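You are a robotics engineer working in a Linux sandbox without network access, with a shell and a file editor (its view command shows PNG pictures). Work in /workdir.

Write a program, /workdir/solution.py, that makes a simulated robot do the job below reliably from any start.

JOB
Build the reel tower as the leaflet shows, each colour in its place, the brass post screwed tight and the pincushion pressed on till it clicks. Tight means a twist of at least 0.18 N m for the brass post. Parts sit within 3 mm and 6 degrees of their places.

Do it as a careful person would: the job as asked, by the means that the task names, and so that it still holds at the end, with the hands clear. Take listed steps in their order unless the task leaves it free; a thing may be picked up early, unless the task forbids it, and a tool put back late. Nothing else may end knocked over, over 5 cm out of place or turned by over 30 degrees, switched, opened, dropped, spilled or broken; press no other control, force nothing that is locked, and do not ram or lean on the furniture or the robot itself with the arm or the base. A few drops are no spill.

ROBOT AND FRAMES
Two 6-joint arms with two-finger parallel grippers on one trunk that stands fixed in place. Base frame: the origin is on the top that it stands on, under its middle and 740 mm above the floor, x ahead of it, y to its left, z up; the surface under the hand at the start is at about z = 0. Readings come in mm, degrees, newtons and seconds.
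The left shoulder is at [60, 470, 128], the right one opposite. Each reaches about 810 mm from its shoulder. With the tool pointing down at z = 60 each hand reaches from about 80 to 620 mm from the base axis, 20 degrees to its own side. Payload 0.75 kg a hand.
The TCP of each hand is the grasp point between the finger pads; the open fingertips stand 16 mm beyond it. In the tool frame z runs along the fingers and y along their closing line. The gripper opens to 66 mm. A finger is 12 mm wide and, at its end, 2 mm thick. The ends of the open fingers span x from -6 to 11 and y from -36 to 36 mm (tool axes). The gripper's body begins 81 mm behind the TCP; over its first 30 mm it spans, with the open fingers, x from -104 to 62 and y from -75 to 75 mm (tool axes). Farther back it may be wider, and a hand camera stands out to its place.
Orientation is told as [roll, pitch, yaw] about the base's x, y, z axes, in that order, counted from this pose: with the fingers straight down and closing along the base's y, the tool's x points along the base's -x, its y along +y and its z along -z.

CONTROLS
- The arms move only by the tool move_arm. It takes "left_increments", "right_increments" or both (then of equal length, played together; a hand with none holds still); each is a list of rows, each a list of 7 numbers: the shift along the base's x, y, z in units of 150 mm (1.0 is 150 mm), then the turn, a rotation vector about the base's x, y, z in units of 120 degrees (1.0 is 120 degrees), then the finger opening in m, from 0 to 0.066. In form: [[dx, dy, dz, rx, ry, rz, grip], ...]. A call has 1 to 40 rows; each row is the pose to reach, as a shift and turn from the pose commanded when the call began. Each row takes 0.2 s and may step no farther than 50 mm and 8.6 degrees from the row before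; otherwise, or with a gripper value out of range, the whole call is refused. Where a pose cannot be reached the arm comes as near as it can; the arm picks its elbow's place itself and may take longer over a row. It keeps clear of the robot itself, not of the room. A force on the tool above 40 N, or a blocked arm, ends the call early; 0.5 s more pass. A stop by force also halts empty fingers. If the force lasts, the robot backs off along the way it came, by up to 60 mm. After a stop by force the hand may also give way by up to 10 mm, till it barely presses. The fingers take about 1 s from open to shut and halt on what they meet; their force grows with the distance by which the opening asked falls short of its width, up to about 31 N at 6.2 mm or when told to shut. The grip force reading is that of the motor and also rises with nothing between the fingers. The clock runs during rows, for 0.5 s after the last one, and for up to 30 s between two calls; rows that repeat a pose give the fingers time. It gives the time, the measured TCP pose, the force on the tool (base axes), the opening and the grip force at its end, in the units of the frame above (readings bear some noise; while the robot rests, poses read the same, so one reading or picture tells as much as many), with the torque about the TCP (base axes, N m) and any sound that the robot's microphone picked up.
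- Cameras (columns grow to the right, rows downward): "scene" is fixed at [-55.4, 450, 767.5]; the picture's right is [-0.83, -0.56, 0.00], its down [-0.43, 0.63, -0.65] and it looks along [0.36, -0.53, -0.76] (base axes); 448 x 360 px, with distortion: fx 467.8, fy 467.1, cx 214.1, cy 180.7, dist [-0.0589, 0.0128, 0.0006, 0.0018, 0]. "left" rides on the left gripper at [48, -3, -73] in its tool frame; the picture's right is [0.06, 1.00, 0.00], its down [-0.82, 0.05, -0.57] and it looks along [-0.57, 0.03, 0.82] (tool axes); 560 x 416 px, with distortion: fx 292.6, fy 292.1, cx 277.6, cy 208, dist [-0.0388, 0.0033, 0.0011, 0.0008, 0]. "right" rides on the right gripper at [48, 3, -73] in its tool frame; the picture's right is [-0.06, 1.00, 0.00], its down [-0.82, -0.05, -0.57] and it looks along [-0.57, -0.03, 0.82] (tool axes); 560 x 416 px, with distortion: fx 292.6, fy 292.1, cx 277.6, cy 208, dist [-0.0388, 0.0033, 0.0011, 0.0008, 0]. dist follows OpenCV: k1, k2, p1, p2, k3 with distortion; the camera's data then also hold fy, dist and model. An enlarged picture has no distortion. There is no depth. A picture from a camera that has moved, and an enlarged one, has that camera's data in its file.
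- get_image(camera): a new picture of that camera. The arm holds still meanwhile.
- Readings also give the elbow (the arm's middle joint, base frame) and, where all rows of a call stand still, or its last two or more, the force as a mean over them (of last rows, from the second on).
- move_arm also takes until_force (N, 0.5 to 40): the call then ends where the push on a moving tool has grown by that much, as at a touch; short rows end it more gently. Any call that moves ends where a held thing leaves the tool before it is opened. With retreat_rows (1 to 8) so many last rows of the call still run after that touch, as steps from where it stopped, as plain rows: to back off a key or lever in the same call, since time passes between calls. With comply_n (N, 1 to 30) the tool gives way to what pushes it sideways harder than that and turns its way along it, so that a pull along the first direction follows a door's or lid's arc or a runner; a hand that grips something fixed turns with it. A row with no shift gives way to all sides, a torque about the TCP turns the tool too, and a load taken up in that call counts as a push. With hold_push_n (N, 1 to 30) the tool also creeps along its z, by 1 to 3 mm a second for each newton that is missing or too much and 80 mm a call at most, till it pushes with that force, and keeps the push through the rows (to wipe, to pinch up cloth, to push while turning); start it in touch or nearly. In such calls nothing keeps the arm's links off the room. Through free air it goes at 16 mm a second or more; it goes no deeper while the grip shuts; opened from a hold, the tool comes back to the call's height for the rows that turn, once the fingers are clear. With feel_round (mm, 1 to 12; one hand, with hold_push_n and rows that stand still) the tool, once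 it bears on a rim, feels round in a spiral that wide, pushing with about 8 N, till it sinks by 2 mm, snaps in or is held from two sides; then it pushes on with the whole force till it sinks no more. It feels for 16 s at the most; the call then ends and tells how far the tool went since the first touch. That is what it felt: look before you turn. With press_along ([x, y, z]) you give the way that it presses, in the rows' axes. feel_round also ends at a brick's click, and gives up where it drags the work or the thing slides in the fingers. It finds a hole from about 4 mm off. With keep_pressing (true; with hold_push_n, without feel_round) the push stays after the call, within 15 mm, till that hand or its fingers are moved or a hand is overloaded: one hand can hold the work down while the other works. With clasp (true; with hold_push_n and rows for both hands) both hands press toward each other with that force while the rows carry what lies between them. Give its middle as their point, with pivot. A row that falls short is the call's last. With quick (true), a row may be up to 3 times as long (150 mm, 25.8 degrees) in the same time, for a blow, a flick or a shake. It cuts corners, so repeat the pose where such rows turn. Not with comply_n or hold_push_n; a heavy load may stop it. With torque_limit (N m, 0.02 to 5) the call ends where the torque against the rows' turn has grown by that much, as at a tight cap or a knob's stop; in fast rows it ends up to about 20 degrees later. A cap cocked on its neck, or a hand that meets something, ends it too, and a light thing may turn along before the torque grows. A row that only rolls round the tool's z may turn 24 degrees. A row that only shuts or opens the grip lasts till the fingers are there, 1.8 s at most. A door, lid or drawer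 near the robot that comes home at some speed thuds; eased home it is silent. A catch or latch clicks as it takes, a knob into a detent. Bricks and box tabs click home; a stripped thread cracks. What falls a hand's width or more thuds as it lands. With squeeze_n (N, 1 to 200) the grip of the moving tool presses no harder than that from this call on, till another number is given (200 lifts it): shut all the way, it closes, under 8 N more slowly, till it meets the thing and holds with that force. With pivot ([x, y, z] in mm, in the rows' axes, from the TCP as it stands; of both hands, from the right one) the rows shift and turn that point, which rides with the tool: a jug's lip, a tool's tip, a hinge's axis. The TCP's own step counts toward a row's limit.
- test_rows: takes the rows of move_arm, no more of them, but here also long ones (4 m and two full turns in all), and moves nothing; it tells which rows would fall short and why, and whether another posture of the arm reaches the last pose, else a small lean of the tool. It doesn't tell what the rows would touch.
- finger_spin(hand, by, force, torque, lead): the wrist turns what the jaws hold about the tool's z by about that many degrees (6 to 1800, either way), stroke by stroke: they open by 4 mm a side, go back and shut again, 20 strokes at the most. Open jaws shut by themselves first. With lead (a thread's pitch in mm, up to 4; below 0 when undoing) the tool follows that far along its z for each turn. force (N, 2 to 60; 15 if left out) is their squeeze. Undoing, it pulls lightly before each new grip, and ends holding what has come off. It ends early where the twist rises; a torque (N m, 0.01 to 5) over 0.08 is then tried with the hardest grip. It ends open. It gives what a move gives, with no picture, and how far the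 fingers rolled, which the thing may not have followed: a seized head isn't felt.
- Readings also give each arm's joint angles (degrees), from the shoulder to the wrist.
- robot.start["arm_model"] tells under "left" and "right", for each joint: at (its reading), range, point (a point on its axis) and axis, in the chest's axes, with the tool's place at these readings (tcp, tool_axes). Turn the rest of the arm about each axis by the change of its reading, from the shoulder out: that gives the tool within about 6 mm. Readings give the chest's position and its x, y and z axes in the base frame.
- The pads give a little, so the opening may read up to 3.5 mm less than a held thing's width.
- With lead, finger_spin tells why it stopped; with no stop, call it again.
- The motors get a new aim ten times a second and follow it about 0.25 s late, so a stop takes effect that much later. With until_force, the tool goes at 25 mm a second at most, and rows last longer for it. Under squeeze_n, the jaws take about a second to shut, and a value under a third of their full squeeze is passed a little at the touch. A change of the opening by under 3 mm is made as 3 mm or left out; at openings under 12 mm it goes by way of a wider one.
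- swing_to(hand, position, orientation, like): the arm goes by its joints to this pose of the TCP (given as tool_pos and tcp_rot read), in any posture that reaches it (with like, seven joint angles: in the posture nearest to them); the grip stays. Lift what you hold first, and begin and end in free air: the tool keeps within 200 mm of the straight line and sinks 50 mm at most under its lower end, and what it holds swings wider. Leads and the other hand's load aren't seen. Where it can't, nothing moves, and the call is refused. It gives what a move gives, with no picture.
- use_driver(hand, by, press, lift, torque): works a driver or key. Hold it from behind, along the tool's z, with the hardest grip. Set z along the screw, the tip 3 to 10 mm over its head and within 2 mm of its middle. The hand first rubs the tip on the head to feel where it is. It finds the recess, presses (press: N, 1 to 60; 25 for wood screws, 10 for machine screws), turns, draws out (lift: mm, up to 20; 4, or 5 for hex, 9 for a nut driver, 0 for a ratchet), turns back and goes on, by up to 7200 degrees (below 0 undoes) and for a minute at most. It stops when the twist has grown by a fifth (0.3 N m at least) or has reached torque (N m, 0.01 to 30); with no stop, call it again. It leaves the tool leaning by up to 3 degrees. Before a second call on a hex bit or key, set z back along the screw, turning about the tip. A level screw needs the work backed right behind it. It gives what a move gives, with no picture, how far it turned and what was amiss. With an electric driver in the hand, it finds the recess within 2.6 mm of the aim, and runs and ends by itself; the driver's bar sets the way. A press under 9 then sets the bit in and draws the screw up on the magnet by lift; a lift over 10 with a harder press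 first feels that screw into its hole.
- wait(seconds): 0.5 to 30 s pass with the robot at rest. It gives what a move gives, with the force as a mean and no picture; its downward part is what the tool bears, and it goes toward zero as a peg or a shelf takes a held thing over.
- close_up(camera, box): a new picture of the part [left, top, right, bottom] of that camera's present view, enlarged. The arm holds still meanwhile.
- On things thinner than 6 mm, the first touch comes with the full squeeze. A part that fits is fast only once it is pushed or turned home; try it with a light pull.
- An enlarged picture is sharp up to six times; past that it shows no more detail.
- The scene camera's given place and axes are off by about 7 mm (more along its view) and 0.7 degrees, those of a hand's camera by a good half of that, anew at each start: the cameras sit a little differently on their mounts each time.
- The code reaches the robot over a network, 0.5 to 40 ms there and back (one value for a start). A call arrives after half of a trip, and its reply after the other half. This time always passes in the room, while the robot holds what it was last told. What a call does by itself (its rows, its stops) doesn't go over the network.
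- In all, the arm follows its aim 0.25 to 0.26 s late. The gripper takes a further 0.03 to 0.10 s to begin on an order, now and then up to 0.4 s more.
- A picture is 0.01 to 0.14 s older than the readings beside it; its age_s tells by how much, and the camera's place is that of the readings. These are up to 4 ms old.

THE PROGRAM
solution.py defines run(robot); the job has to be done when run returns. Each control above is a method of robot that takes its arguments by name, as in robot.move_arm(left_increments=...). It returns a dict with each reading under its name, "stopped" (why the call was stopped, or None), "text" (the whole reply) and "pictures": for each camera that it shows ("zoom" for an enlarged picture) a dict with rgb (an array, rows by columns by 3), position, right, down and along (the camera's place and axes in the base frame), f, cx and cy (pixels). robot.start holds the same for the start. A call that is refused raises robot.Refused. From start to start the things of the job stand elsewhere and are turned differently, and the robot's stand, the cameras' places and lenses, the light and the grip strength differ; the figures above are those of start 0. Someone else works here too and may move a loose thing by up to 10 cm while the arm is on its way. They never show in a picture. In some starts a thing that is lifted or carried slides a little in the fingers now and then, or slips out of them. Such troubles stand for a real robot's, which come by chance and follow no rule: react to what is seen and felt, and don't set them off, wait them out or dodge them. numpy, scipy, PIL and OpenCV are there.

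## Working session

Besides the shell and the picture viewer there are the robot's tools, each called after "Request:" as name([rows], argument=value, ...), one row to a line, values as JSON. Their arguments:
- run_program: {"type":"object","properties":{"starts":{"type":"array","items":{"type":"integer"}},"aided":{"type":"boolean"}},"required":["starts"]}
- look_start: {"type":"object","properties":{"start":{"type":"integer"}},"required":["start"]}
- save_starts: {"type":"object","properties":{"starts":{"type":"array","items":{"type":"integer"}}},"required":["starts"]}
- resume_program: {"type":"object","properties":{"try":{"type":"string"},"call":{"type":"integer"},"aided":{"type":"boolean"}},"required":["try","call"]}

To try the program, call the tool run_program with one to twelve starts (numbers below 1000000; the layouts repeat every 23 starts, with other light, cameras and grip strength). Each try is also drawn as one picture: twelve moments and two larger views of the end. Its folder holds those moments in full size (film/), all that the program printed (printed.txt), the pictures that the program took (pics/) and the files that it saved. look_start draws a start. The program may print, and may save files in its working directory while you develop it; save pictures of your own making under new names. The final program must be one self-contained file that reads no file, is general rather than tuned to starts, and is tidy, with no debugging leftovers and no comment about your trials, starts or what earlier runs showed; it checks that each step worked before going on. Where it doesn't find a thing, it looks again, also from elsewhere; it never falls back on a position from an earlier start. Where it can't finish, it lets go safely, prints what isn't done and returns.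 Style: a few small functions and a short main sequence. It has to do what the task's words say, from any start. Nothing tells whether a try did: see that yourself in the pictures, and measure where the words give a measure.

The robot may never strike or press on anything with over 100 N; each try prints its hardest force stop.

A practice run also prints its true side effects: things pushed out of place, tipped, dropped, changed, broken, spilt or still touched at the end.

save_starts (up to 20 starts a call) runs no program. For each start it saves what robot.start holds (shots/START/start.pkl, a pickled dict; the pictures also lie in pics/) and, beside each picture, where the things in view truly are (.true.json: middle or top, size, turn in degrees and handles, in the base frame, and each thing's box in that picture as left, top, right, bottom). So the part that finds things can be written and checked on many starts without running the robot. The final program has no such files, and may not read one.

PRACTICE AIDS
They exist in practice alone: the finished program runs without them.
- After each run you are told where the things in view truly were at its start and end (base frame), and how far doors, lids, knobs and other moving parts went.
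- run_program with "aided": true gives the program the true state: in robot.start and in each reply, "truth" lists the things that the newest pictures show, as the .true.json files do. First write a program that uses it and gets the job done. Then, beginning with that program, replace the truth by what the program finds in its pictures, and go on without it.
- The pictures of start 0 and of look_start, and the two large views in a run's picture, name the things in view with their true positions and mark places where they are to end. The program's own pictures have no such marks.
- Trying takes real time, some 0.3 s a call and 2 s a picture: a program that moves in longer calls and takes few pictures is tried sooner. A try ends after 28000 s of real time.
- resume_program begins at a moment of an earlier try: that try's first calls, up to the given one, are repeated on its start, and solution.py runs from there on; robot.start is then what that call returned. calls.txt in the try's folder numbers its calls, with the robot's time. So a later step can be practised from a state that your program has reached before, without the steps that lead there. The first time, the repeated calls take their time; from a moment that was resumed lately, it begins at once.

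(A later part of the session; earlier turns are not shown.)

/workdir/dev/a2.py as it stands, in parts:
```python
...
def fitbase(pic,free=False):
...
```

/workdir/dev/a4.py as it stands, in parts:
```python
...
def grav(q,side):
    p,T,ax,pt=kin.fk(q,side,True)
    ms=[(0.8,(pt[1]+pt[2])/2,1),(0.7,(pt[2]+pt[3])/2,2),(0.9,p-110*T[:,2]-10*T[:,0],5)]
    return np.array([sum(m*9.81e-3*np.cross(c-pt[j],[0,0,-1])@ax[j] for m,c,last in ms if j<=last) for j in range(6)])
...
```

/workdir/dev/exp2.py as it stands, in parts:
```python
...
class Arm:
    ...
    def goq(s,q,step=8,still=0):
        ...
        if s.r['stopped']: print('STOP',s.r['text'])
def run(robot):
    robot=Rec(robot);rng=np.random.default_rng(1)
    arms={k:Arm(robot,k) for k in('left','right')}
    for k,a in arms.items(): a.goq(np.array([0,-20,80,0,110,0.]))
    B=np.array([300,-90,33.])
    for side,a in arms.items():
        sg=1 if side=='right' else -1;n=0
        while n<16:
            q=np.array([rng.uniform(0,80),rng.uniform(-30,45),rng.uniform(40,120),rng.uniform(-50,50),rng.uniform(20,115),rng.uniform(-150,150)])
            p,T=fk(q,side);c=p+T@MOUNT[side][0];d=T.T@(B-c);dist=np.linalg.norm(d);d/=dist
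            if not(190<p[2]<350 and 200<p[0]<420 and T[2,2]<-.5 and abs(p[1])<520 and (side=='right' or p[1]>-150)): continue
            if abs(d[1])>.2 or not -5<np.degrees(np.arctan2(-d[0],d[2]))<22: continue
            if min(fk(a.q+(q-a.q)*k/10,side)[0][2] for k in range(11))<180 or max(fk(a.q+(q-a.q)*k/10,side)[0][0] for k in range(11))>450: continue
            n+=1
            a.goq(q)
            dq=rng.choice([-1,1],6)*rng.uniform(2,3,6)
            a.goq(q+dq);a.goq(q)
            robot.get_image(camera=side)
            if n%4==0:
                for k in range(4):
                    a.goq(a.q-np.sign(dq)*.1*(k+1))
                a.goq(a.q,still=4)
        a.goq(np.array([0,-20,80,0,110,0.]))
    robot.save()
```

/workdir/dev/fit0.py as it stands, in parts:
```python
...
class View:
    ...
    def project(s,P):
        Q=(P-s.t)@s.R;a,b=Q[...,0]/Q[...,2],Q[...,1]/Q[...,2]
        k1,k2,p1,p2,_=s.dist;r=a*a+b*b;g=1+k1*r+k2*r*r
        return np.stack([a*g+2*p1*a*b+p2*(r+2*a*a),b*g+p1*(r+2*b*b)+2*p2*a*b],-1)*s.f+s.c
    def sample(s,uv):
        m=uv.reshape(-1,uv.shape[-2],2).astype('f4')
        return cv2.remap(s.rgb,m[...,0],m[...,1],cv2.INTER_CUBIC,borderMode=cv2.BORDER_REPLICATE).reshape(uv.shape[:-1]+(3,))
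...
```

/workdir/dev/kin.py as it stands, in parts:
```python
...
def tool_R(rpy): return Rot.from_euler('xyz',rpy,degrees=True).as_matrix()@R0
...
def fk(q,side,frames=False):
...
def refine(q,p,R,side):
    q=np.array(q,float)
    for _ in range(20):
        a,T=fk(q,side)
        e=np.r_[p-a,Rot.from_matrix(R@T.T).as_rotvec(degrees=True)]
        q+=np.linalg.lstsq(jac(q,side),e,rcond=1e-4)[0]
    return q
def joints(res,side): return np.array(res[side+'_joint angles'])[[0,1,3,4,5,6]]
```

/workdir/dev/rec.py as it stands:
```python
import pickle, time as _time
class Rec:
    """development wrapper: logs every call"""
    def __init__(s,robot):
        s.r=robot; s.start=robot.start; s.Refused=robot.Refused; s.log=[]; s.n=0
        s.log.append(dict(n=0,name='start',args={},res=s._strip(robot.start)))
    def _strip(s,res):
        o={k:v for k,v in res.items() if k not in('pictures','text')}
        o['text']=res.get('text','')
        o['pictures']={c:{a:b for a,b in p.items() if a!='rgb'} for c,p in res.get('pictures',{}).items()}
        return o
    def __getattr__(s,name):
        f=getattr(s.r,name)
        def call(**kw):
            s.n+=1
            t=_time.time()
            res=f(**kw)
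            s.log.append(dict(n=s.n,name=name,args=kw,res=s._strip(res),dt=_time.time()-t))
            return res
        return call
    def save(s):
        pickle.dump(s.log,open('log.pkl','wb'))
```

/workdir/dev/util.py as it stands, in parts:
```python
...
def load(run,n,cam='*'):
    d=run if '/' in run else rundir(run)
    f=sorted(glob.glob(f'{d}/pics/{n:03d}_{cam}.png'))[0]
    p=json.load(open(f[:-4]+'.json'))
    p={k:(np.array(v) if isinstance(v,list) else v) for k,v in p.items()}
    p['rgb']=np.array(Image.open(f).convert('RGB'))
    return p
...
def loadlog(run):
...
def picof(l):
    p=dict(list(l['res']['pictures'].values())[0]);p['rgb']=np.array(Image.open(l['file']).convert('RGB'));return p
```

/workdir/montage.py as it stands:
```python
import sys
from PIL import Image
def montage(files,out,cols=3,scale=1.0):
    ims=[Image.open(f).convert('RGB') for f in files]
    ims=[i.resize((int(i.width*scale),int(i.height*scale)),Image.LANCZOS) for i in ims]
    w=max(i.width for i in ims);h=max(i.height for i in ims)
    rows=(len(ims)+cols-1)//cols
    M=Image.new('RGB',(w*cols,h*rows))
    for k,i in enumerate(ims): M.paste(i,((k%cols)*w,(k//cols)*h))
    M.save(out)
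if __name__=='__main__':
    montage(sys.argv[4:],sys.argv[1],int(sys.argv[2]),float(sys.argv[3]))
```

```bash
cd /workdir; cat > dev/a5.py <<'E'
import sys; sys.path.insert(0,'dev')
from util import *; from fit0 import *; import kin,a2
from a4 import grav
from scipy.optimize import least_squares
a2.G[:]=[85.05,66.3,4.0,-69.25,7.6,12.7]
mR={'right':np.array([[-0.0601, -0.8166, -0.5741], [0.9982, -0.0492, -0.0345], [0, -0.5751, 0.8181]])}
mR['left']=np.array([[0.0601, -0.8166, -0.5741], [0.9982, 0.0492, 0.0345], [0, -0.5751, 0.8181]])
mt={'right':np.array([47.86,2.57,-72.4]),'left':np.array([47.86,-2.57,-72.4])}
for k in mR: u,_,vt=np.linalg.svd(mR[k]);mR[k]=u@vt
ALL={}
for s in range(4):
    log=loadlog(f'007_start{s}')
    for l in log[1:]:
        if l['name']=='get_image':
            side=l['args']['camera'];pic=picof(l);x,g,m,n=a2.fitbase(pic);v=View(pic)
            T=v.R@mR[side].T;q=kin.refine(kin.joints(l['state'],side),v.t-T@mt[side],T,side)
            Rb=rv(x[3:])
            if n>130 and m<.15: ALL.setdefault((s,side),[]).append((q,v.R.T@Rb,v.R.T@(x[:3]-v.t),x))
pickle.dump((ALL,mR,mt),open('dev/cal007.pkl','wb'))
for k,v in ALL.items(): print(k,len(v),np.mean([a[3] for a in v],0),np.std([a[3] for a in v],0))
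E
python3 dev/a5.py
cat > dev/a6.py <<'E'
import sys; sys.path.insert(0,'dev')
from util import *; from fit0 import *; import kin
from a4 import grav
from scipy.optimize import least_squares
ALL,mR,mt=pickle.load(open('dev/cal007.pkl','rb'))
for (s,side),D in ALL.items():
    B=np.array([300,-20 if s==1 else -120,33.])
    Gs=[grav(d[0],side) for d in D]
    def res(x,usec):
        o=[]
        for (q,Rb,pb,_),g in zip(D,Gs):
            p,T=kin.fk(q+x[:6]+usec*x[12:18]*g,side)
            Rm=T@rv(x[9:12])@mR[side];tm=p+T@(mt[side]+x[6:9])
            o.append(np.r_[(tm+Rm@pb-B-x[18:21])/.4,(Rot.from_matrix(Rm@Rb).as_rotvec(degrees=True)-[0,0,x[21]])/.12])
        return np.r_[np.ravel(o),x[:6]/2,x[6:9]/3,x[9:12]/.4,x[12:18]/1,x[18:21]/[3,3,1],x[21]/1]
    for usec in(0,1):
        r=least_squares(res,np.zeros(22),args=(usec,),loss='soft_l1')
        e=r.fun[:len(D)*6].reshape(-1,6)*[.4,.4,.4,.12,.12,.12]
        print(s,side[0],r.x[:6],r.x[6:12],r.x[13:17],r.x[18:],'res',np.median(abs(e),0)*1.48)
E
python3 dev/a6.py
```

```text
(0, 'left') 6 [ 298.84 -112.46   26.4     1.4    -1.99   -2.47] [3.94 3.11 1.46 0.25 0.33 0.11]
(0, 'right') 13 [ 297.27 -112.16   38.38    1.91    0.39    0.15] [4.81 2.41 4.65 0.54 0.75 0.47]
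(2, 'left') 11 [ 301.77 -120.24   39.62   -0.87    1.44    0.87] [4.12 5.56 5.43 0.39 0.29 0.3 ]
(2, 'right') 10 [ 298.45 -126.14   41.     -0.09    0.91    0.46] [4.32 3.94 1.52 0.43 0.2  0.28]
(3, 'left') 8 [306.38 -94.02  21.96   4.16  -2.47  -3.78] [8.67 6.81 6.32 0.72 0.71 1.02]
(3, 'right') 10 [ 307.24 -129.52   31.42   -2.21   -1.77    0.3 ] [5.09 8.45 7.12 0.66 0.78 0.49]
0 l [ 0.04 -0.89  0.73  0.9  -0.64  3.25] [ 0.65  0.25  0.62  0.16  0.24 -0.07] [-0.  0. -0.  0.] [-1.44  4.23 -0.99  0.35] res [0.28 0.51 0.77 0.07 0.07 0.1 ]
0 l [-0.2  -0.52  2.64  1.19 -0.49  2.72] [ 1.1   0.3  -0.98  0.09  0.29 -0.07] [-0.04 -0.48  0.2  -0.73] [-1.35  4.51 -0.64  0.16] res [0.3  0.47 0.32 0.06 0.11 0.09]
0 r [ 0.42 -0.2   0.23 -1.86  0.8   0.86] [ 2.22 -3.37  1.54 -0.59 -0.19  0.07] [-0.  0. -0. -0.] [-2.01 -2.97  1.15 -0.25] res [0.31 0.57 0.43 0.11 0.09 0.03]
0 r [ 0.38 -0.45  0.84 -1.84  0.79  0.89] [ 2.03 -3.39  2.7  -0.6  -0.2   0.07] [ 0.02 -0.14  0.2   0.53] [-2.27 -3.32  0.41 -0.32] res [0.22 0.18 0.5  0.12 0.05 0.02]
2 l [ 0.57  0.05  0.4  -1.34 -0.58 -1.17] [ 2.3  -4.43  0.69  0.22  0.07  0.08] [ 0. -0. -0.  0.] [-0.02  2.01 -0.46 -0.56] res [1.59 1.06 0.35 0.23 0.22 0.1 ]
2 l [ 0.54 -0.17 -0.53 -1.28 -0.54 -1.18] [ 2.42 -4.43  1.53  0.23  0.03  0.08] [0.02 0.26 0.35 0.03] [-0.15  2.58 -1.37 -0.52] res [1.72 1.06 0.51 0.15 0.21 0.09]
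2 r [ 0.49 -0.19  0.38 -0.52 -1.09  0.43] [-5.42 -2.16  5.64 -0.05 -0.02  0.04] [-0. -0.  0. -0.] [ 0.36 -0.34  1.4   0.29] res [1.03 0.56 0.83 0.12 0.29 0.08]
2 r [ 0.51 -0.15  1.06 -0.54 -1.08  0.47] [-5.61 -2.36  7.58 -0.07 -0.05  0.04] [-0.01 -0.24  0.14  0.95] [0.65 0.4  0.38 0.25] res [0.59 0.42 0.85 0.07 0.15 0.13]
3 l [ 0.24 -0.17  0.07  2.82 -3.    3.56] [-3.15 -0.01  4.89 -0.35 -0.01 -0.07] [-0. -0.  0. -0.] [ 1.94 -5.11  0.3  -0.78] res [0.14 1.09 0.38 0.1  0.09 0.09]
3 l [ 0.22 -0.18  0.52  2.82 -2.95  3.59] [-2.99 -0.    4.81 -0.36 -0.03 -0.07] [-0.01 -0.09  0.14 -0.21] [ 1.85 -4.58  0.37 -0.75] res [0.14 0.76 0.21 0.14 0.06 0.08]
3 r [-1.17 -0.43  0.01  2.89  0.68 -0.13] [-5.08 -1.24  8.38  0.08 -0.38  0.01] [-0.  0. -0.  0.] [-0.69  0.6   0.98 -0.52] res [0.32 0.24 0.96 0.11 0.1  0.11]
3 r [-1.26 -0.18  3.14  3.01  0.64 -0.29] [-5.1  -1.54  7.79  0.07 -0.38  0.01] [-0.06 -0.82  0.17  0.47] [-0.92  0.29  1.53 -0.5 ] res [0.17 0.28 0.36 0.06 0.04 0.12]
```

```bash
cd /workdir; python3 - <<'E'
s=open('dev/exp2.py').read()
s=s[:s.index('def run(')]+'''
def ikq(p,e,side,q0): return refine(q0,np.array(p,float),tool_R(e),side)
def run(robot):
    robot=Rec(robot)
    arms={k:Arm(robot,k) for k in('left','right')}
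    a=arms['right'];b=arms['left']
    b.goq(np.array([0,-20,80,0,110,0.]))
    q=ikq([300,-120,190],[0,0,30],'right',[57,11,81,0,88,27])
    a.goq(q-3);a.goq(q)
    for k in range(6): a.goq(a.q)
    for k in range(24): a.goq(a.q+.04)
    a.goq(a.q,still=10)
    for k in range(4): a.goq(q-3);a.goq(q)
    for k in range(4): a.goq(q-3);a.goq(q,step=1)
    for k in range(14): a.goq(a.q+.5)
    a.goq(ikq([330,-120,190],[0,20,0],'right',q))
    for g in (.066,.04,.02,.008,0):
        a.g=g;a.goq(a.q,still=5);robot.get_image(camera='right')
        if g in(.066,.02): 
            robot.close_up(camera='right',box=[140,110,420,318])
    a.g=.066
    a.goq(ikq([300,-100,220],[0,0,0],'right',q))
    b.goq(ikq([300,130,230],[0,-50,-90],'left',[60,10,80,20,50,0]))
    robot.get_image(camera='left')
    a.goq(ikq([300,-100,220],[0,0,90],'right',q))
    robot.get_image(camera='left')
    a.goq(ikq([300,-100,220],[0,0,-90],'right',q))
    robot.get_image(camera='left')
    robot.get_image(camera='scene')
    robot.save()
'''
open('dev/exp3.py','w').write(s)
E
cat dev/rec.py dev/kin.py dev/exp3.py > solution.py
```

```text
(no output)
```

Request:
run_program(starts=[3])

```text
start 3: the program ran to its end; ended at 92 s after 88 calls; force stops 0; side effects: none; picture: runs/008_start3/film.png
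truly, at the start (base frame, mm): reel peg middle [255.0, 200.0, 40.0], turned -90.0 degrees; silk reel middle [283.0, -2.0, 31.0], turned 54.0 degrees; reel peg middle [255.0, 152.0, 40.0], turned -90.0 degrees; silk reel middle [271.0, -468.0, 31.0], turned -40.0 degrees; reel peg middle [255.0, 104.0, 40.0], turned -90.0 degrees; silk reel middle [321.0, -466.0, 31.0], turned 8.0 degrees; reel peg middle [255.0, 56.0, 40.0], turned -90.0 degrees; silk reel middle [183.0, -433.0, 31.0], turned 136.0 degrees; reel peg middle [310.0, 200.0, 40.0], turned -90.0 degrees; silk reel middle [197.0, -362.0, 31.0], turned 87.0 degrees; reel peg middle [310.0, 152.0, 40.0], turned -90.0 degrees; silk reel middle [387.0, -479.0, 31.0], turned 6.0 degrees; reel peg middle [310.0, 104.0, 40.0], turned -90.0 degrees; silk reel middle [210.0, -238.0, 31.0], turned -74.0 degrees; reel peg middle [310.0, 56.0, 40.0], turned -90.0 degrees; silk reel middle [431.0, -71.0, 31.0], turned 143.0 degrees
truly, at the end (base frame, mm): reel peg middle [255.0, 200.0, 40.0], turned -90.0 degrees; silk reel middle [283.0, -2.0, 31.0], turned 54.0 degrees; reel peg middle [255.0, 152.0, 40.0], turned -90.0 degrees; silk reel middle [271.0, -468.0, 31.0], turned -40.0 degrees; reel peg middle [255.0, 104.0, 40.0], turned -90.0 degrees; silk reel middle [321.0, -466.0, 31.0], turned 8.0 degrees; reel peg middle [255.0, 56.0, 40.0], turned -90.0 degrees; silk reel middle [183.0, -433.0, 31.0], turned 136.0 degrees; reel peg middle [310.0, 200.0, 40.0], turned -90.0 degrees; silk reel middle [197.0, -362.0, 31.0], turned 87.0 degrees; reel peg middle [310.0, 152.0, 40.0], turned -90.0 degrees; silk reel middle [387.0, -479.0, 31.0], turned 6.0 degrees; reel peg middle [310.0, 104.0, 40.0], turned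 -90.0 degrees; silk reel middle [210.0, -238.0, 31.0], turned -74.0 degrees; reel peg middle [310.0, 56.0, 40.0], turned -90.0 degrees; silk reel middle [431.0, -71.0, 31.0], turned 143.0 degrees
```

```bash
cd /workdir; python3 - <<'E'
import sys; sys.path.insert(0,'dev')
from util import *
log=loadlog('008')
L=[l['q'][1:] for l in log if 'q' in l and l['q'][0]=='right']
for a,b,c in L[:63]: print((b-a)[:1],c-b, c-L[1][1])
fs=[l['file'] for l in log if 'file' in l]
import montage
montage.montage(fs,'pics/m1.png',4,.9)
E
```

```text
[52.73] [-0.06  0.4   0.55  0.27  0.41  0.01] [-3.06 -2.6  -2.45 -2.73 -2.59 -2.99]
[3.] [ 0.09  0.14  0.02 -0.27 -0.03 -0.19] [ 0.09  0.14  0.02 -0.27 -0.03 -0.19]
[0.] [ 0.11  0.24 -0.03 -0.19  0.1  -0.08] [ 0.11  0.24 -0.03 -0.19  0.1  -0.08]
[0.] [ 0.1   0.23  0.02 -0.19  0.06 -0.09] [ 0.1   0.23  0.02 -0.19  0.06 -0.09]
[0.] [ 0.1   0.2   0.1  -0.19  0.01 -0.09] [ 0.1   0.2   0.1  -0.19  0.01 -0.09]
[0.] [ 0.08  0.27  0.04 -0.14  0.09 -0.11] [ 0.08  0.27  0.04 -0.14  0.09 -0.11]
[0.] [ 0.13  0.27  0.06 -0.23  0.11 -0.06] [ 0.13  0.27  0.06 -0.23  0.11 -0.06]
[0.] [ 0.12  0.18  0.22 -0.23  0.04 -0.07] [ 0.12  0.18  0.22 -0.23  0.04 -0.07]
[0.04] [ 0.06  0.18  0.15 -0.23  0.09 -0.13] [ 0.1   0.22  0.19 -0.19  0.13 -0.09]
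[0.04] [ 0.02  0.14  0.14 -0.27  0.01 -0.17] [ 0.1   0.22  0.22 -0.19  0.09 -0.09]
[0.04] [ 0.01  0.13  0.5  -0.18 -0.19  0.01] [ 0.13  0.25  0.62 -0.06 -0.07  0.13]
[0.04] [-0.01  0.12  0.44 -0.08 -0.19 -0.02] [ 0.15  0.28  0.6   0.08 -0.03  0.14]
[0.04] [-0.1   0.06  0.53 -0.08 -0.25 -0.11] [ 0.1   0.26  0.73  0.12 -0.05  0.09]
[0.04] [-0.    0.07  0.41 -0.12 -0.26 -0.01] [ 0.24  0.31  0.65  0.12 -0.02  0.23]
[0.04] [-0.08  0.2   0.52 -0.17 -0.17 -0.1 ] [0.2  0.48 0.8  0.11 0.11 0.18]
[0.04] [-0.08  0.23  0.4  -0.16 -0.12 -0.09] [0.24 0.55 0.72 0.16 0.2  0.23]
[0.04] [-0.06  0.21  0.35 -0.29 -0.12 -0.08] [0.3  0.57 0.71 0.07 0.24 0.28]
[0.04] [-0.03  0.12  0.42 -0.33 -0.22 -0.04] [0.37 0.52 0.82 0.07 0.18 0.36]
[0.04] [-0.07  0.27  0.35 -0.06 -0.02 -0.01] [0.37 0.71 0.79 0.38 0.42 0.43]
[0.04] [-0.13  0.29  0.24 -0.05  0.04 -0.07] [0.35 0.77 0.72 0.43 0.52 0.41]
[0.04] [-0.17  0.25  0.22 -0.09 -0.02 -0.11] [0.35 0.77 0.74 0.43 0.5  0.41]
[0.04] [-0.21  0.11  0.58 -0.13 -0.35 -0.15] [0.35 0.67 1.14 0.43 0.21 0.41]
[0.04] [-0.22  0.16  0.46 -0.22 -0.26 -0.15] [0.38 0.76 1.06 0.38 0.34 0.45]
[0.04] [-0.2   0.36  0.39 -0.21 -0.2  -0.14] [0.44 1.   1.03 0.43 0.44 0.5 ]
[0.04] [-0.19  0.37  0.42 -0.3  -0.24 -0.13] [0.49 1.05 1.1  0.38 0.44 0.55]
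[0.04] [-0.17  0.32  0.42 -0.33 -0.3  -0.12] [0.55 1.04 1.14 0.39 0.42 0.6 ]
[0.04] [-0.18  0.33  0.47 -0.28 -0.31 -0.14] [0.58 1.09 1.23 0.48 0.45 0.62]
[0.04] [-0.19  0.32  0.45 -0.14 -0.26 -0.06] [0.61 1.12 1.25 0.66 0.54 0.74]
[0.04] [-0.19  0.27  0.45 -0.17 -0.33  0.04] [0.65 1.11 1.29 0.67 0.51 0.88]
[0.04] [-0.11  0.21  0.61 -0.26 -0.42  0.03] [0.77 1.09 1.49 0.62 0.46 0.91]
[0.04] [-0.17  0.18  0.75 -0.25 -0.56  0.06] [0.75 1.1  1.67 0.67 0.36 0.98]
[0.04] [-0.22  0.22  0.65 -0.02 -0.52 -0.01] [0.74 1.18 1.61 0.94 0.44 0.95]
[0.] [-0.21  0.22  0.77 -0.03 -0.42 -0.2 ] [0.75 1.18 1.73 0.93 0.54 0.76]
[-3.96] [0.06 1.42 1.18 0.1  0.46 0.03] [-2.94 -1.58 -1.82 -2.9  -2.54 -2.97]
[3.] [-0.27  0.3  -0.17 -0.32  0.36 -0.25] [-0.27  0.3  -0.17 -0.32  0.36 -0.25]
[-3.] [-0.14  1.99 -0.26  0.27  1.15 -0.23] [-3.14 -1.01 -3.26 -2.73 -1.85 -3.23]
[3.] [-0.53  0.62 -0.12 -0.18 -0.42 -0.52] [-0.53  0.62 -0.12 -0.18 -0.42 -0.52]
[-3.] [-0.29  1.92  0.32  0.33  0.72 -0.36] [-3.29 -1.08 -2.68 -2.67 -2.28 -3.36]
[3.] [-0.17  0.19 -0.05 -0.09 -0.09 -0.56] [-0.17  0.19 -0.05 -0.09 -0.09 -0.56]
[-3.] [-0.07  1.39  1.04  0.23  0.46  0.17] [-3.07 -1.61 -1.96 -2.77 -2.54 -2.83]
[3.] [-0.27  0.12  0.08 -0.09 -0.16 -0.46] [-0.27  0.12  0.08 -0.09 -0.16 -0.46]
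[-3.] [-0.18  1.56  1.02  0.24  0.31  0.08] [-3.18 -1.44 -1.98 -2.76 -2.69 -2.92]
[3.] [ 0.01  0.27 -0.08 -0.45  0.02  0.04] [ 0.01  0.27 -0.08 -0.45  0.02  0.04]
[-3.] [0.16 1.79 0.63 0.14 0.73 0.02] [-2.84 -1.21 -2.37 -2.86 -2.27 -2.98]
[3.] [-0.36  0.26 -0.25 -0.36  0.16 -0.24] [-0.36  0.26 -0.25 -0.36  0.16 -0.24]
[-3.] [ 0.14  1.88  0.61 -0.02  0.62  0.32] [-2.86 -1.12 -2.39 -3.02 -2.38 -2.68]
[3.] [-0.19  0.14  0.07 -0.36 -0.04 -0.27] [-0.19  0.14  0.07 -0.36 -0.04 -0.27]
[-3.] [-0.15  1.66  0.66  0.17  0.81 -0.3 ] [-3.15 -1.34 -2.34 -2.83 -2.19 -3.3 ]
[3.] [-0.23  0.01  0.16 -0.41 -0.09 -0.2 ] [-0.23  0.01  0.16 -0.41 -0.09 -0.2 ]
[0.5] [-0.31 -0.13  0.27 -0.25 -0.2  -0.33] [0.19 0.37 0.77 0.25 0.3  0.17]
[0.5] [-0.26  0.08  0.23 -0.39 -0.27 -0.33] [0.74 1.08 1.23 0.61 0.73 0.67]
[0.5] [-0.2   0.22 -0.05 -0.22  0.06 -0.23] [1.3  1.72 1.45 1.28 1.56 1.27]
[0.5] [-0.24  0.04  0.47 -0.26 -0.32 -0.36] [1.76 2.04 2.47 1.74 1.68 1.64]
[0.5] [-0.31  0.23  0.17 -0.31 -0.34 -0.4 ] [2.19 2.73 2.67 2.19 2.16 2.1 ]
[0.5] [-0.48  0.07  0.15 -0.27 -0.13 -0.57] [2.52 3.07 3.15 2.73 2.87 2.43]
[0.5] [-0.28 -0.    0.38 -0.16 -0.27 -0.5 ] [3.22 3.5  3.88 3.34 3.23 3.  ]
[0.5] [-0.02  0.23 -0.1  -0.38  0.08 -0.27] [3.98 4.23 3.9  3.62 4.08 3.73]
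[0.5] [-0.3  -0.12  0.34 -0.31 -0.44 -0.59] [4.2  4.38 4.84 4.19 4.06 3.91]
[0.5] [-0.38  0.33  0.08 -0.23 -0.09 -0.21] [4.62 5.33 5.08 4.77 4.91 4.79]
[0.5] [-0.18  0.14  0.03 -0.46 -0.27 -0.17] [5.32 5.64 5.53 5.04 5.23 5.33]
[0.5] [-0.38  0.13  0.11 -0.31 -0.35 -0.58] [5.62 6.13 6.11 5.69 5.65 5.42]
[0.5] [-0.12  0.18  0.04 -0.52 -0.27 -0.29] [6.38 6.68 6.54 5.98 6.23 6.21]
[0.5] [-0.48  0.18  0.14 -0.32 -0.26 -0.63] [6.52 7.18 7.14 6.68 6.74 6.37]
```

View /workdir/pics/m1.png

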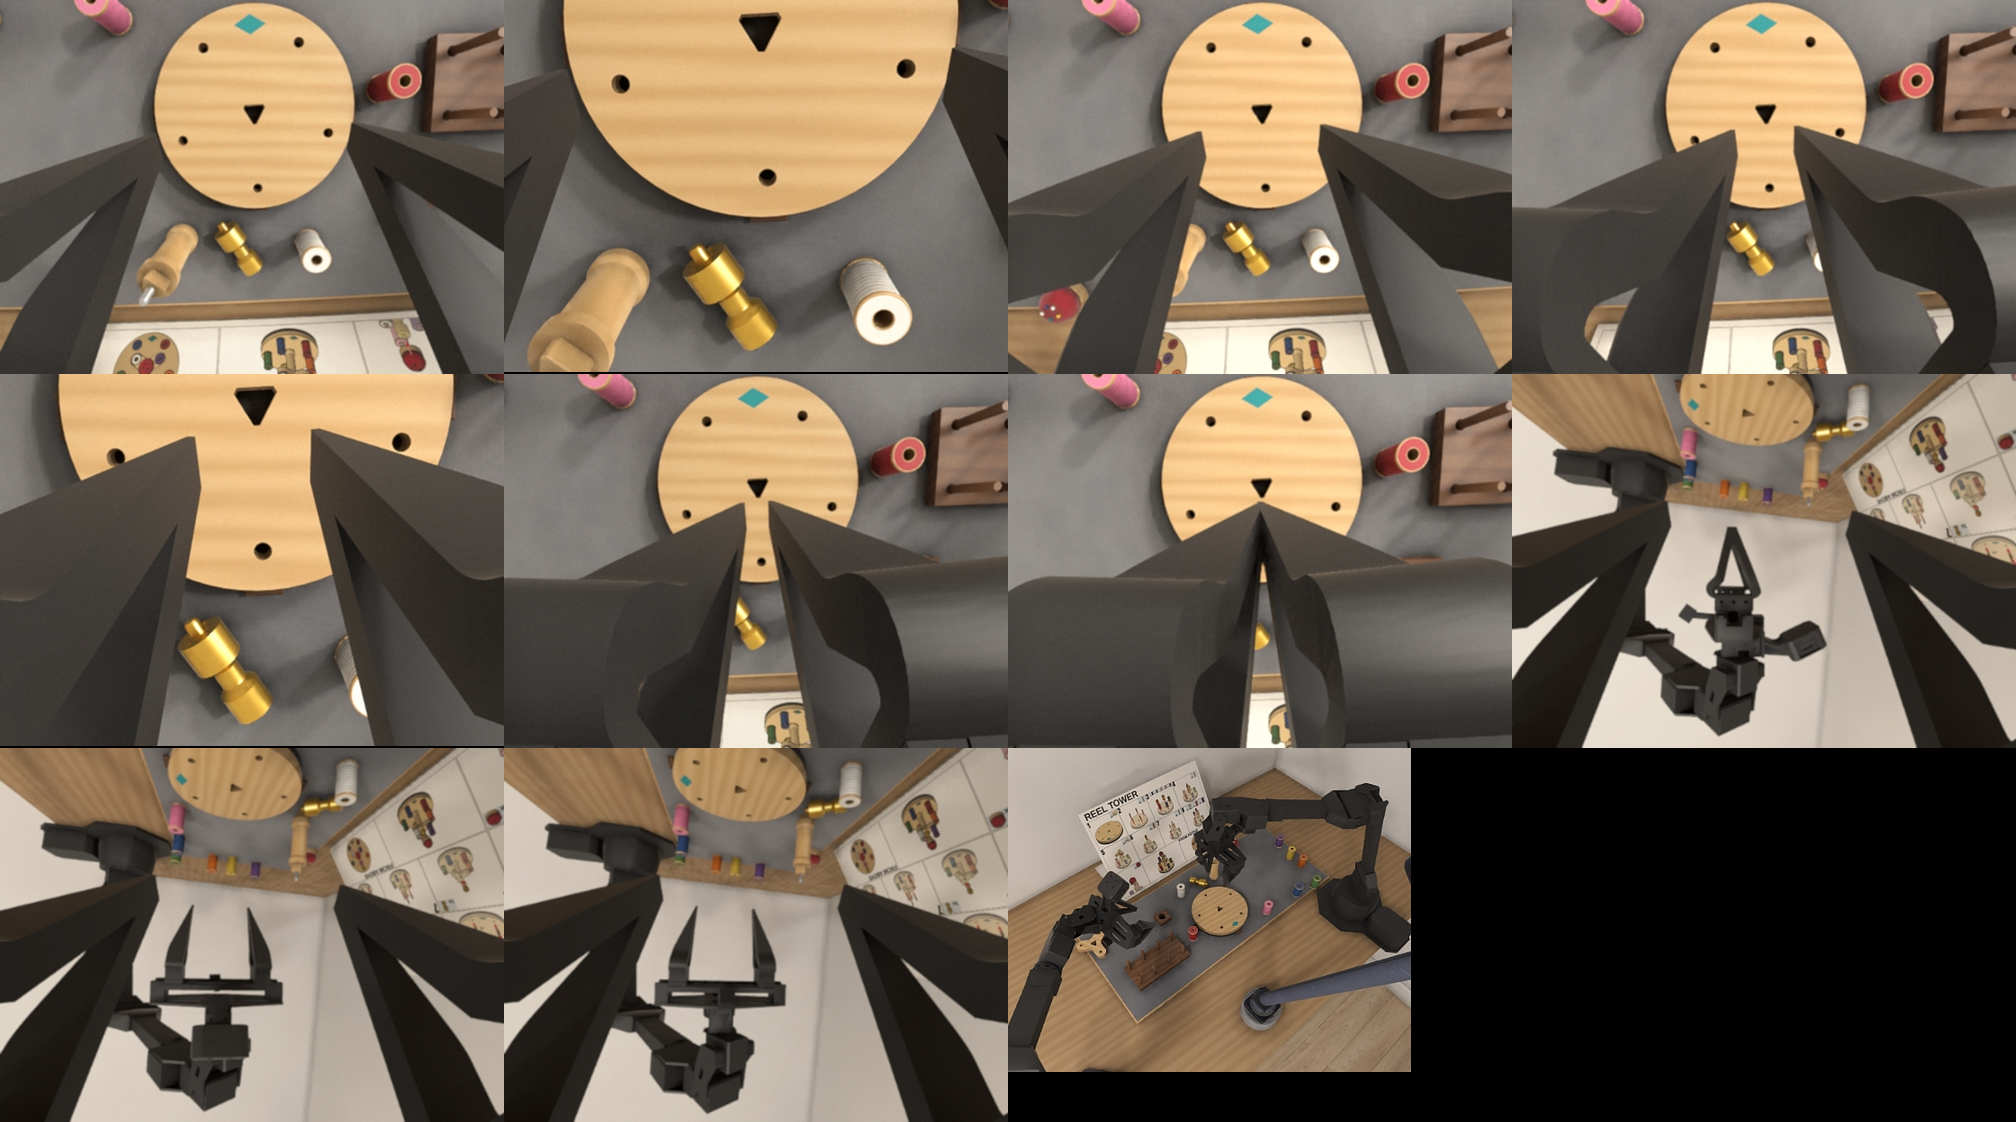

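```bash
cd /workdir; python3 - <<'E'
import sys; sys.path.insert(0,'dev')
from util import *; import kin
from scipy.spatial.transform import Rotation as Rot
log=loadlog('008')
L=[l for l in log if 'q' in l and l['q'][0]=='right']
for l in L[1:34]:
    _,a,b,c=l['q'];p,T=kin.fk(b,'right');r=l['res']
    print(round(r['clock'],1),np.array(r['right_tool_pos'])-p,Rot.from_matrix(kin.tool_R(r['right_tcp_rot'])@T.T).as_rotvec(degrees=True),r['right_contact_force'],r['right_joint angles'])
# hand silhouettes on the tool's mid planes
ims=[]
P=[l for l in log if l.get('file','').endswith('left.png')]
for l,ax in zip(P,[0,1,1]):
    pic=picof(l);st=l['state'];p=np.array(st['right_tool_pos']);T=kin.tool_R(st['right_tcp_rot'])
    from fit0 import View
    v=View(pic);a,z=np.meshgrid(np.arange(-130,130,.4),np.arange(-230,40,.4))
    W=p+a[...,None]*T[:,ax]+z[...,None]*T[:,2]
    im=np.clip(v.sample(v.project(W))*1.5,0,255).astype('u1')
    for k in range(-120,130,20): cv2.line(im,(int((k+130)/.4),0),(int((k+130)/.4),700),(255,0,0) if k==0 else (0,160,255))
    for k in range(-220,40,20): cv2.line(im,(0,int((k+230)/.4)),(700,int((k+230)/.4)),(255,0,0) if k==0 else (0,160,255))
    ims.append(im)
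Image.fromarray(np.hstack(ims)).save('pics/m1.png')
E
```

```text
8.5 [ 0.3  0.  -1.1] [-0.26 -0.15  0.3 ] [-0.3, 0.8, 1.0] [55.7, 13.0, 0.0, 80.5, -0.3, 86.7, 25.3]
9.2 [-0.1  0.1 -1.6] [-0.36  0.02  0.2 ] [1.0, -0.9, 1.5] [55.7, 13.1, 0.0, 80.5, -0.2, 86.7, 25.4]
10.0 [-0.1  0.  -1.8] [-0.36  0.02  0.2 ] [0.5, -0.7, 1.7] [55.7, 13.1, 0.0, 80.5, -0.2, 86.7, 25.4]
10.7 [-0.2 -0.1 -2. ] [-0.36  0.02  0.2 ] [0.8, 0.1, 1.2] [55.7, 13.1, 0.0, 80.5, -0.2, 86.7, 25.4]
11.4 [-0.2 -0.1 -2.2] [-0.41  0.11  0.2 ] [-0.5, -1.1, 1.5] [55.7, 13.1, 0.0, 80.6, -0.2, 86.8, 25.4]
12.2 [-0.3 -0.2 -2.3] [-0.5   0.06  0.2 ] [-0.2, -0.7, 1.0] [55.7, 13.1, 0.0, 80.6, -0.2, 86.8, 25.4]
12.9 [-0.5 -0.6 -2.5] [-0.5   0.06  0.2 ] [0.7, -0.6, 0.5] [55.7, 13.1, 0.0, 80.6, -0.2, 86.8, 25.4]
13.7 [-0.1  -0.74 -2.1 ] [-0.47  0.04  0.2 ] [0.5, -0.5, 1.2] [55.7, 13.1, 0.0, 80.6, -0.2, 86.8, 25.5]
14.4 [ 0.4  -0.78 -1.79] [-0.39 -0.06  0.21] [0.5, 0.0, 2.4] [55.7, 13.2, 0.0, 80.6, -0.2, 86.8, 25.5]
15.1 [-0.2  -1.22 -3.59] [-0.47  0.1   0.01] [1.0, 0.9, 1.6] [55.7, 13.2, 0.0, 81.0, -0.1, 86.7, 25.6]
15.9 [-0.2  -0.96 -3.19] [-0.35  0.14  0.01] [0.8, 0.7, 1.4] [55.7, 13.2, 0.0, 81.0, 0.1, 86.7, 25.6]
16.6 [ 0.2  -1.5  -3.18] [-0.33  0.13  0.02] [0.8, 1.7, 2.4] [55.7, 13.2, 0.0, 81.1, 0.1, 86.7, 25.6]
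17.4 [ 0.   -0.73 -2.68] [-0.25  0.03  0.02] [1.7, 1.2, 2.4] [55.8, 13.2, 0.0, 81.2, 0.1, 86.7, 25.7]
18.1 [ 0.3  -1.67 -4.18] [-0.54  0.17  0.03] [-1.1, -1.7, -0.4] [55.8, 13.4, 0.0, 81.2, 0.1, 86.9, 25.7]
18.8 [ 0.41 -1.4  -3.79] [-0.52  0.16  0.03] [-0.1, -0.4, 0.7] [55.8, 13.4, 0.0, 81.2, 0.1, 86.9, 25.8]
19.6 [ 0.81 -1.43 -3.39] [-0.53  0.01  0.03] [-0.4, 1.0, 1.9] [55.9, 13.4, 0.0, 81.2, 0.1, 86.9, 25.8]
20.3 [ 0.71 -1.37 -3.09] [-0.45 -0.09  0.04] [0.4, 1.4, 1.8] [55.9, 13.4, 0.0, 81.2, 0.1, 86.9, 25.9]
21.0 [ 0.01 -1.3  -3.79] [-0.53  0.29 -0.06] [-1.9, -2.5, -0.7] [55.9, 13.6, 0.0, 81.2, 0.4, 87.2, 25.9]
21.8 [ 0.52 -1.33 -3.4 ] [-0.51  0.28 -0.06] [-0.9, -1.3, 1.0] [55.9, 13.6, 0.0, 81.2, 0.4, 87.2, 25.9]
22.5 [ 1.02 -1.36 -3.  ] [-0.43  0.18 -0.06] [0.2, -1.4, 1.3] [55.9, 13.6, 0.0, 81.2, 0.4, 87.2, 25.9]
23.2 [ 1.12 -1.88 -3.81] [-0.35  0.08 -0.05] [0.5, 1.5, 2.3] [55.9, 13.6, 0.0, 81.4, 0.4, 87.0, 25.9]
24.0 [ 1.53 -1.91 -3.52] [-0.41  0.02 -0.05] [0.2, 1.7, 2.2] [55.9, 13.6, 0.0, 81.5, 0.4, 87.0, 25.9]
24.7 [ 1.53 -1.64 -4.63] [-0.56  0.13 -0.04] [-1.3, -2.1, -0.4] [56.0, 13.9, 0.0, 81.5, 0.4, 87.2, 26.0]
25.5 [ 1.74 -1.76 -4.94] [-0.62  0.07 -0.03] [-1.1, -2.9, 0.9] [56.0, 14.0, 0.0, 81.5, 0.4, 87.2, 26.1]
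26.2 [ 1.84 -1.58 -4.55] [-0.54 -0.03 -0.03] [-0.2, 0.0, 1.0] [56.1, 14.0, 0.0, 81.5, 0.4, 87.2, 26.1]
26.9 [ 1.64 -1.71 -4.86] [-0.56  0.04 -0.02] [0.9, 2.0, 2.7] [56.1, 14.0, 0.0, 81.7, 0.5, 87.2, 26.2]
27.7 [ 1.25 -1.53 -4.67] [-0.5   0.17 -0.12] [2.3, 3.1, 2.4] [56.1, 14.0, 0.0, 81.7, 0.7, 87.2, 26.2]
28.4 [ 1.46 -1.45 -4.28] [-0.42  0.07 -0.22] [0.4, -0.1, 0.4] [56.2, 14.0, 0.0, 81.8, 0.7, 87.2, 26.3]
29.2 [ 0.96 -1.57 -4.69] [-0.48  0.01 -0.11] [1.7, 3.5, 2.1] [56.3, 14.0, 0.0, 81.9, 0.7, 87.2, 26.4]
30.0 [ 1.27 -1.89 -5.21] [-0.45 -0.   -0.21] [0.6, 0.5, 0.6] [56.3, 14.0, 0.0, 82.1, 0.7, 87.1, 26.4]
30.8 [ 1.07 -1.4  -4.92] [-0.29  0.17 -0.22] [1.1, 0.9, 1.9] [56.3, 14.0, 0.0, 82.2, 1.0, 87.1, 26.4]
33.5 [ 0.57 -2.1  -5.52] [-0.48  0.3  -0.01] [-2.1, -2.8, 0.0] [56.3, 14.0, 0.0, 82.2, 1.0, 87.2, 26.3]
34.4 [ -2.57  -2.06 -17.79] [-2.36  1.94  0.01] [0.6, 1.0, -1.8] [52.6, 11.3, 0.0, 78.6, -2.9, 84.2, 22.6]
```

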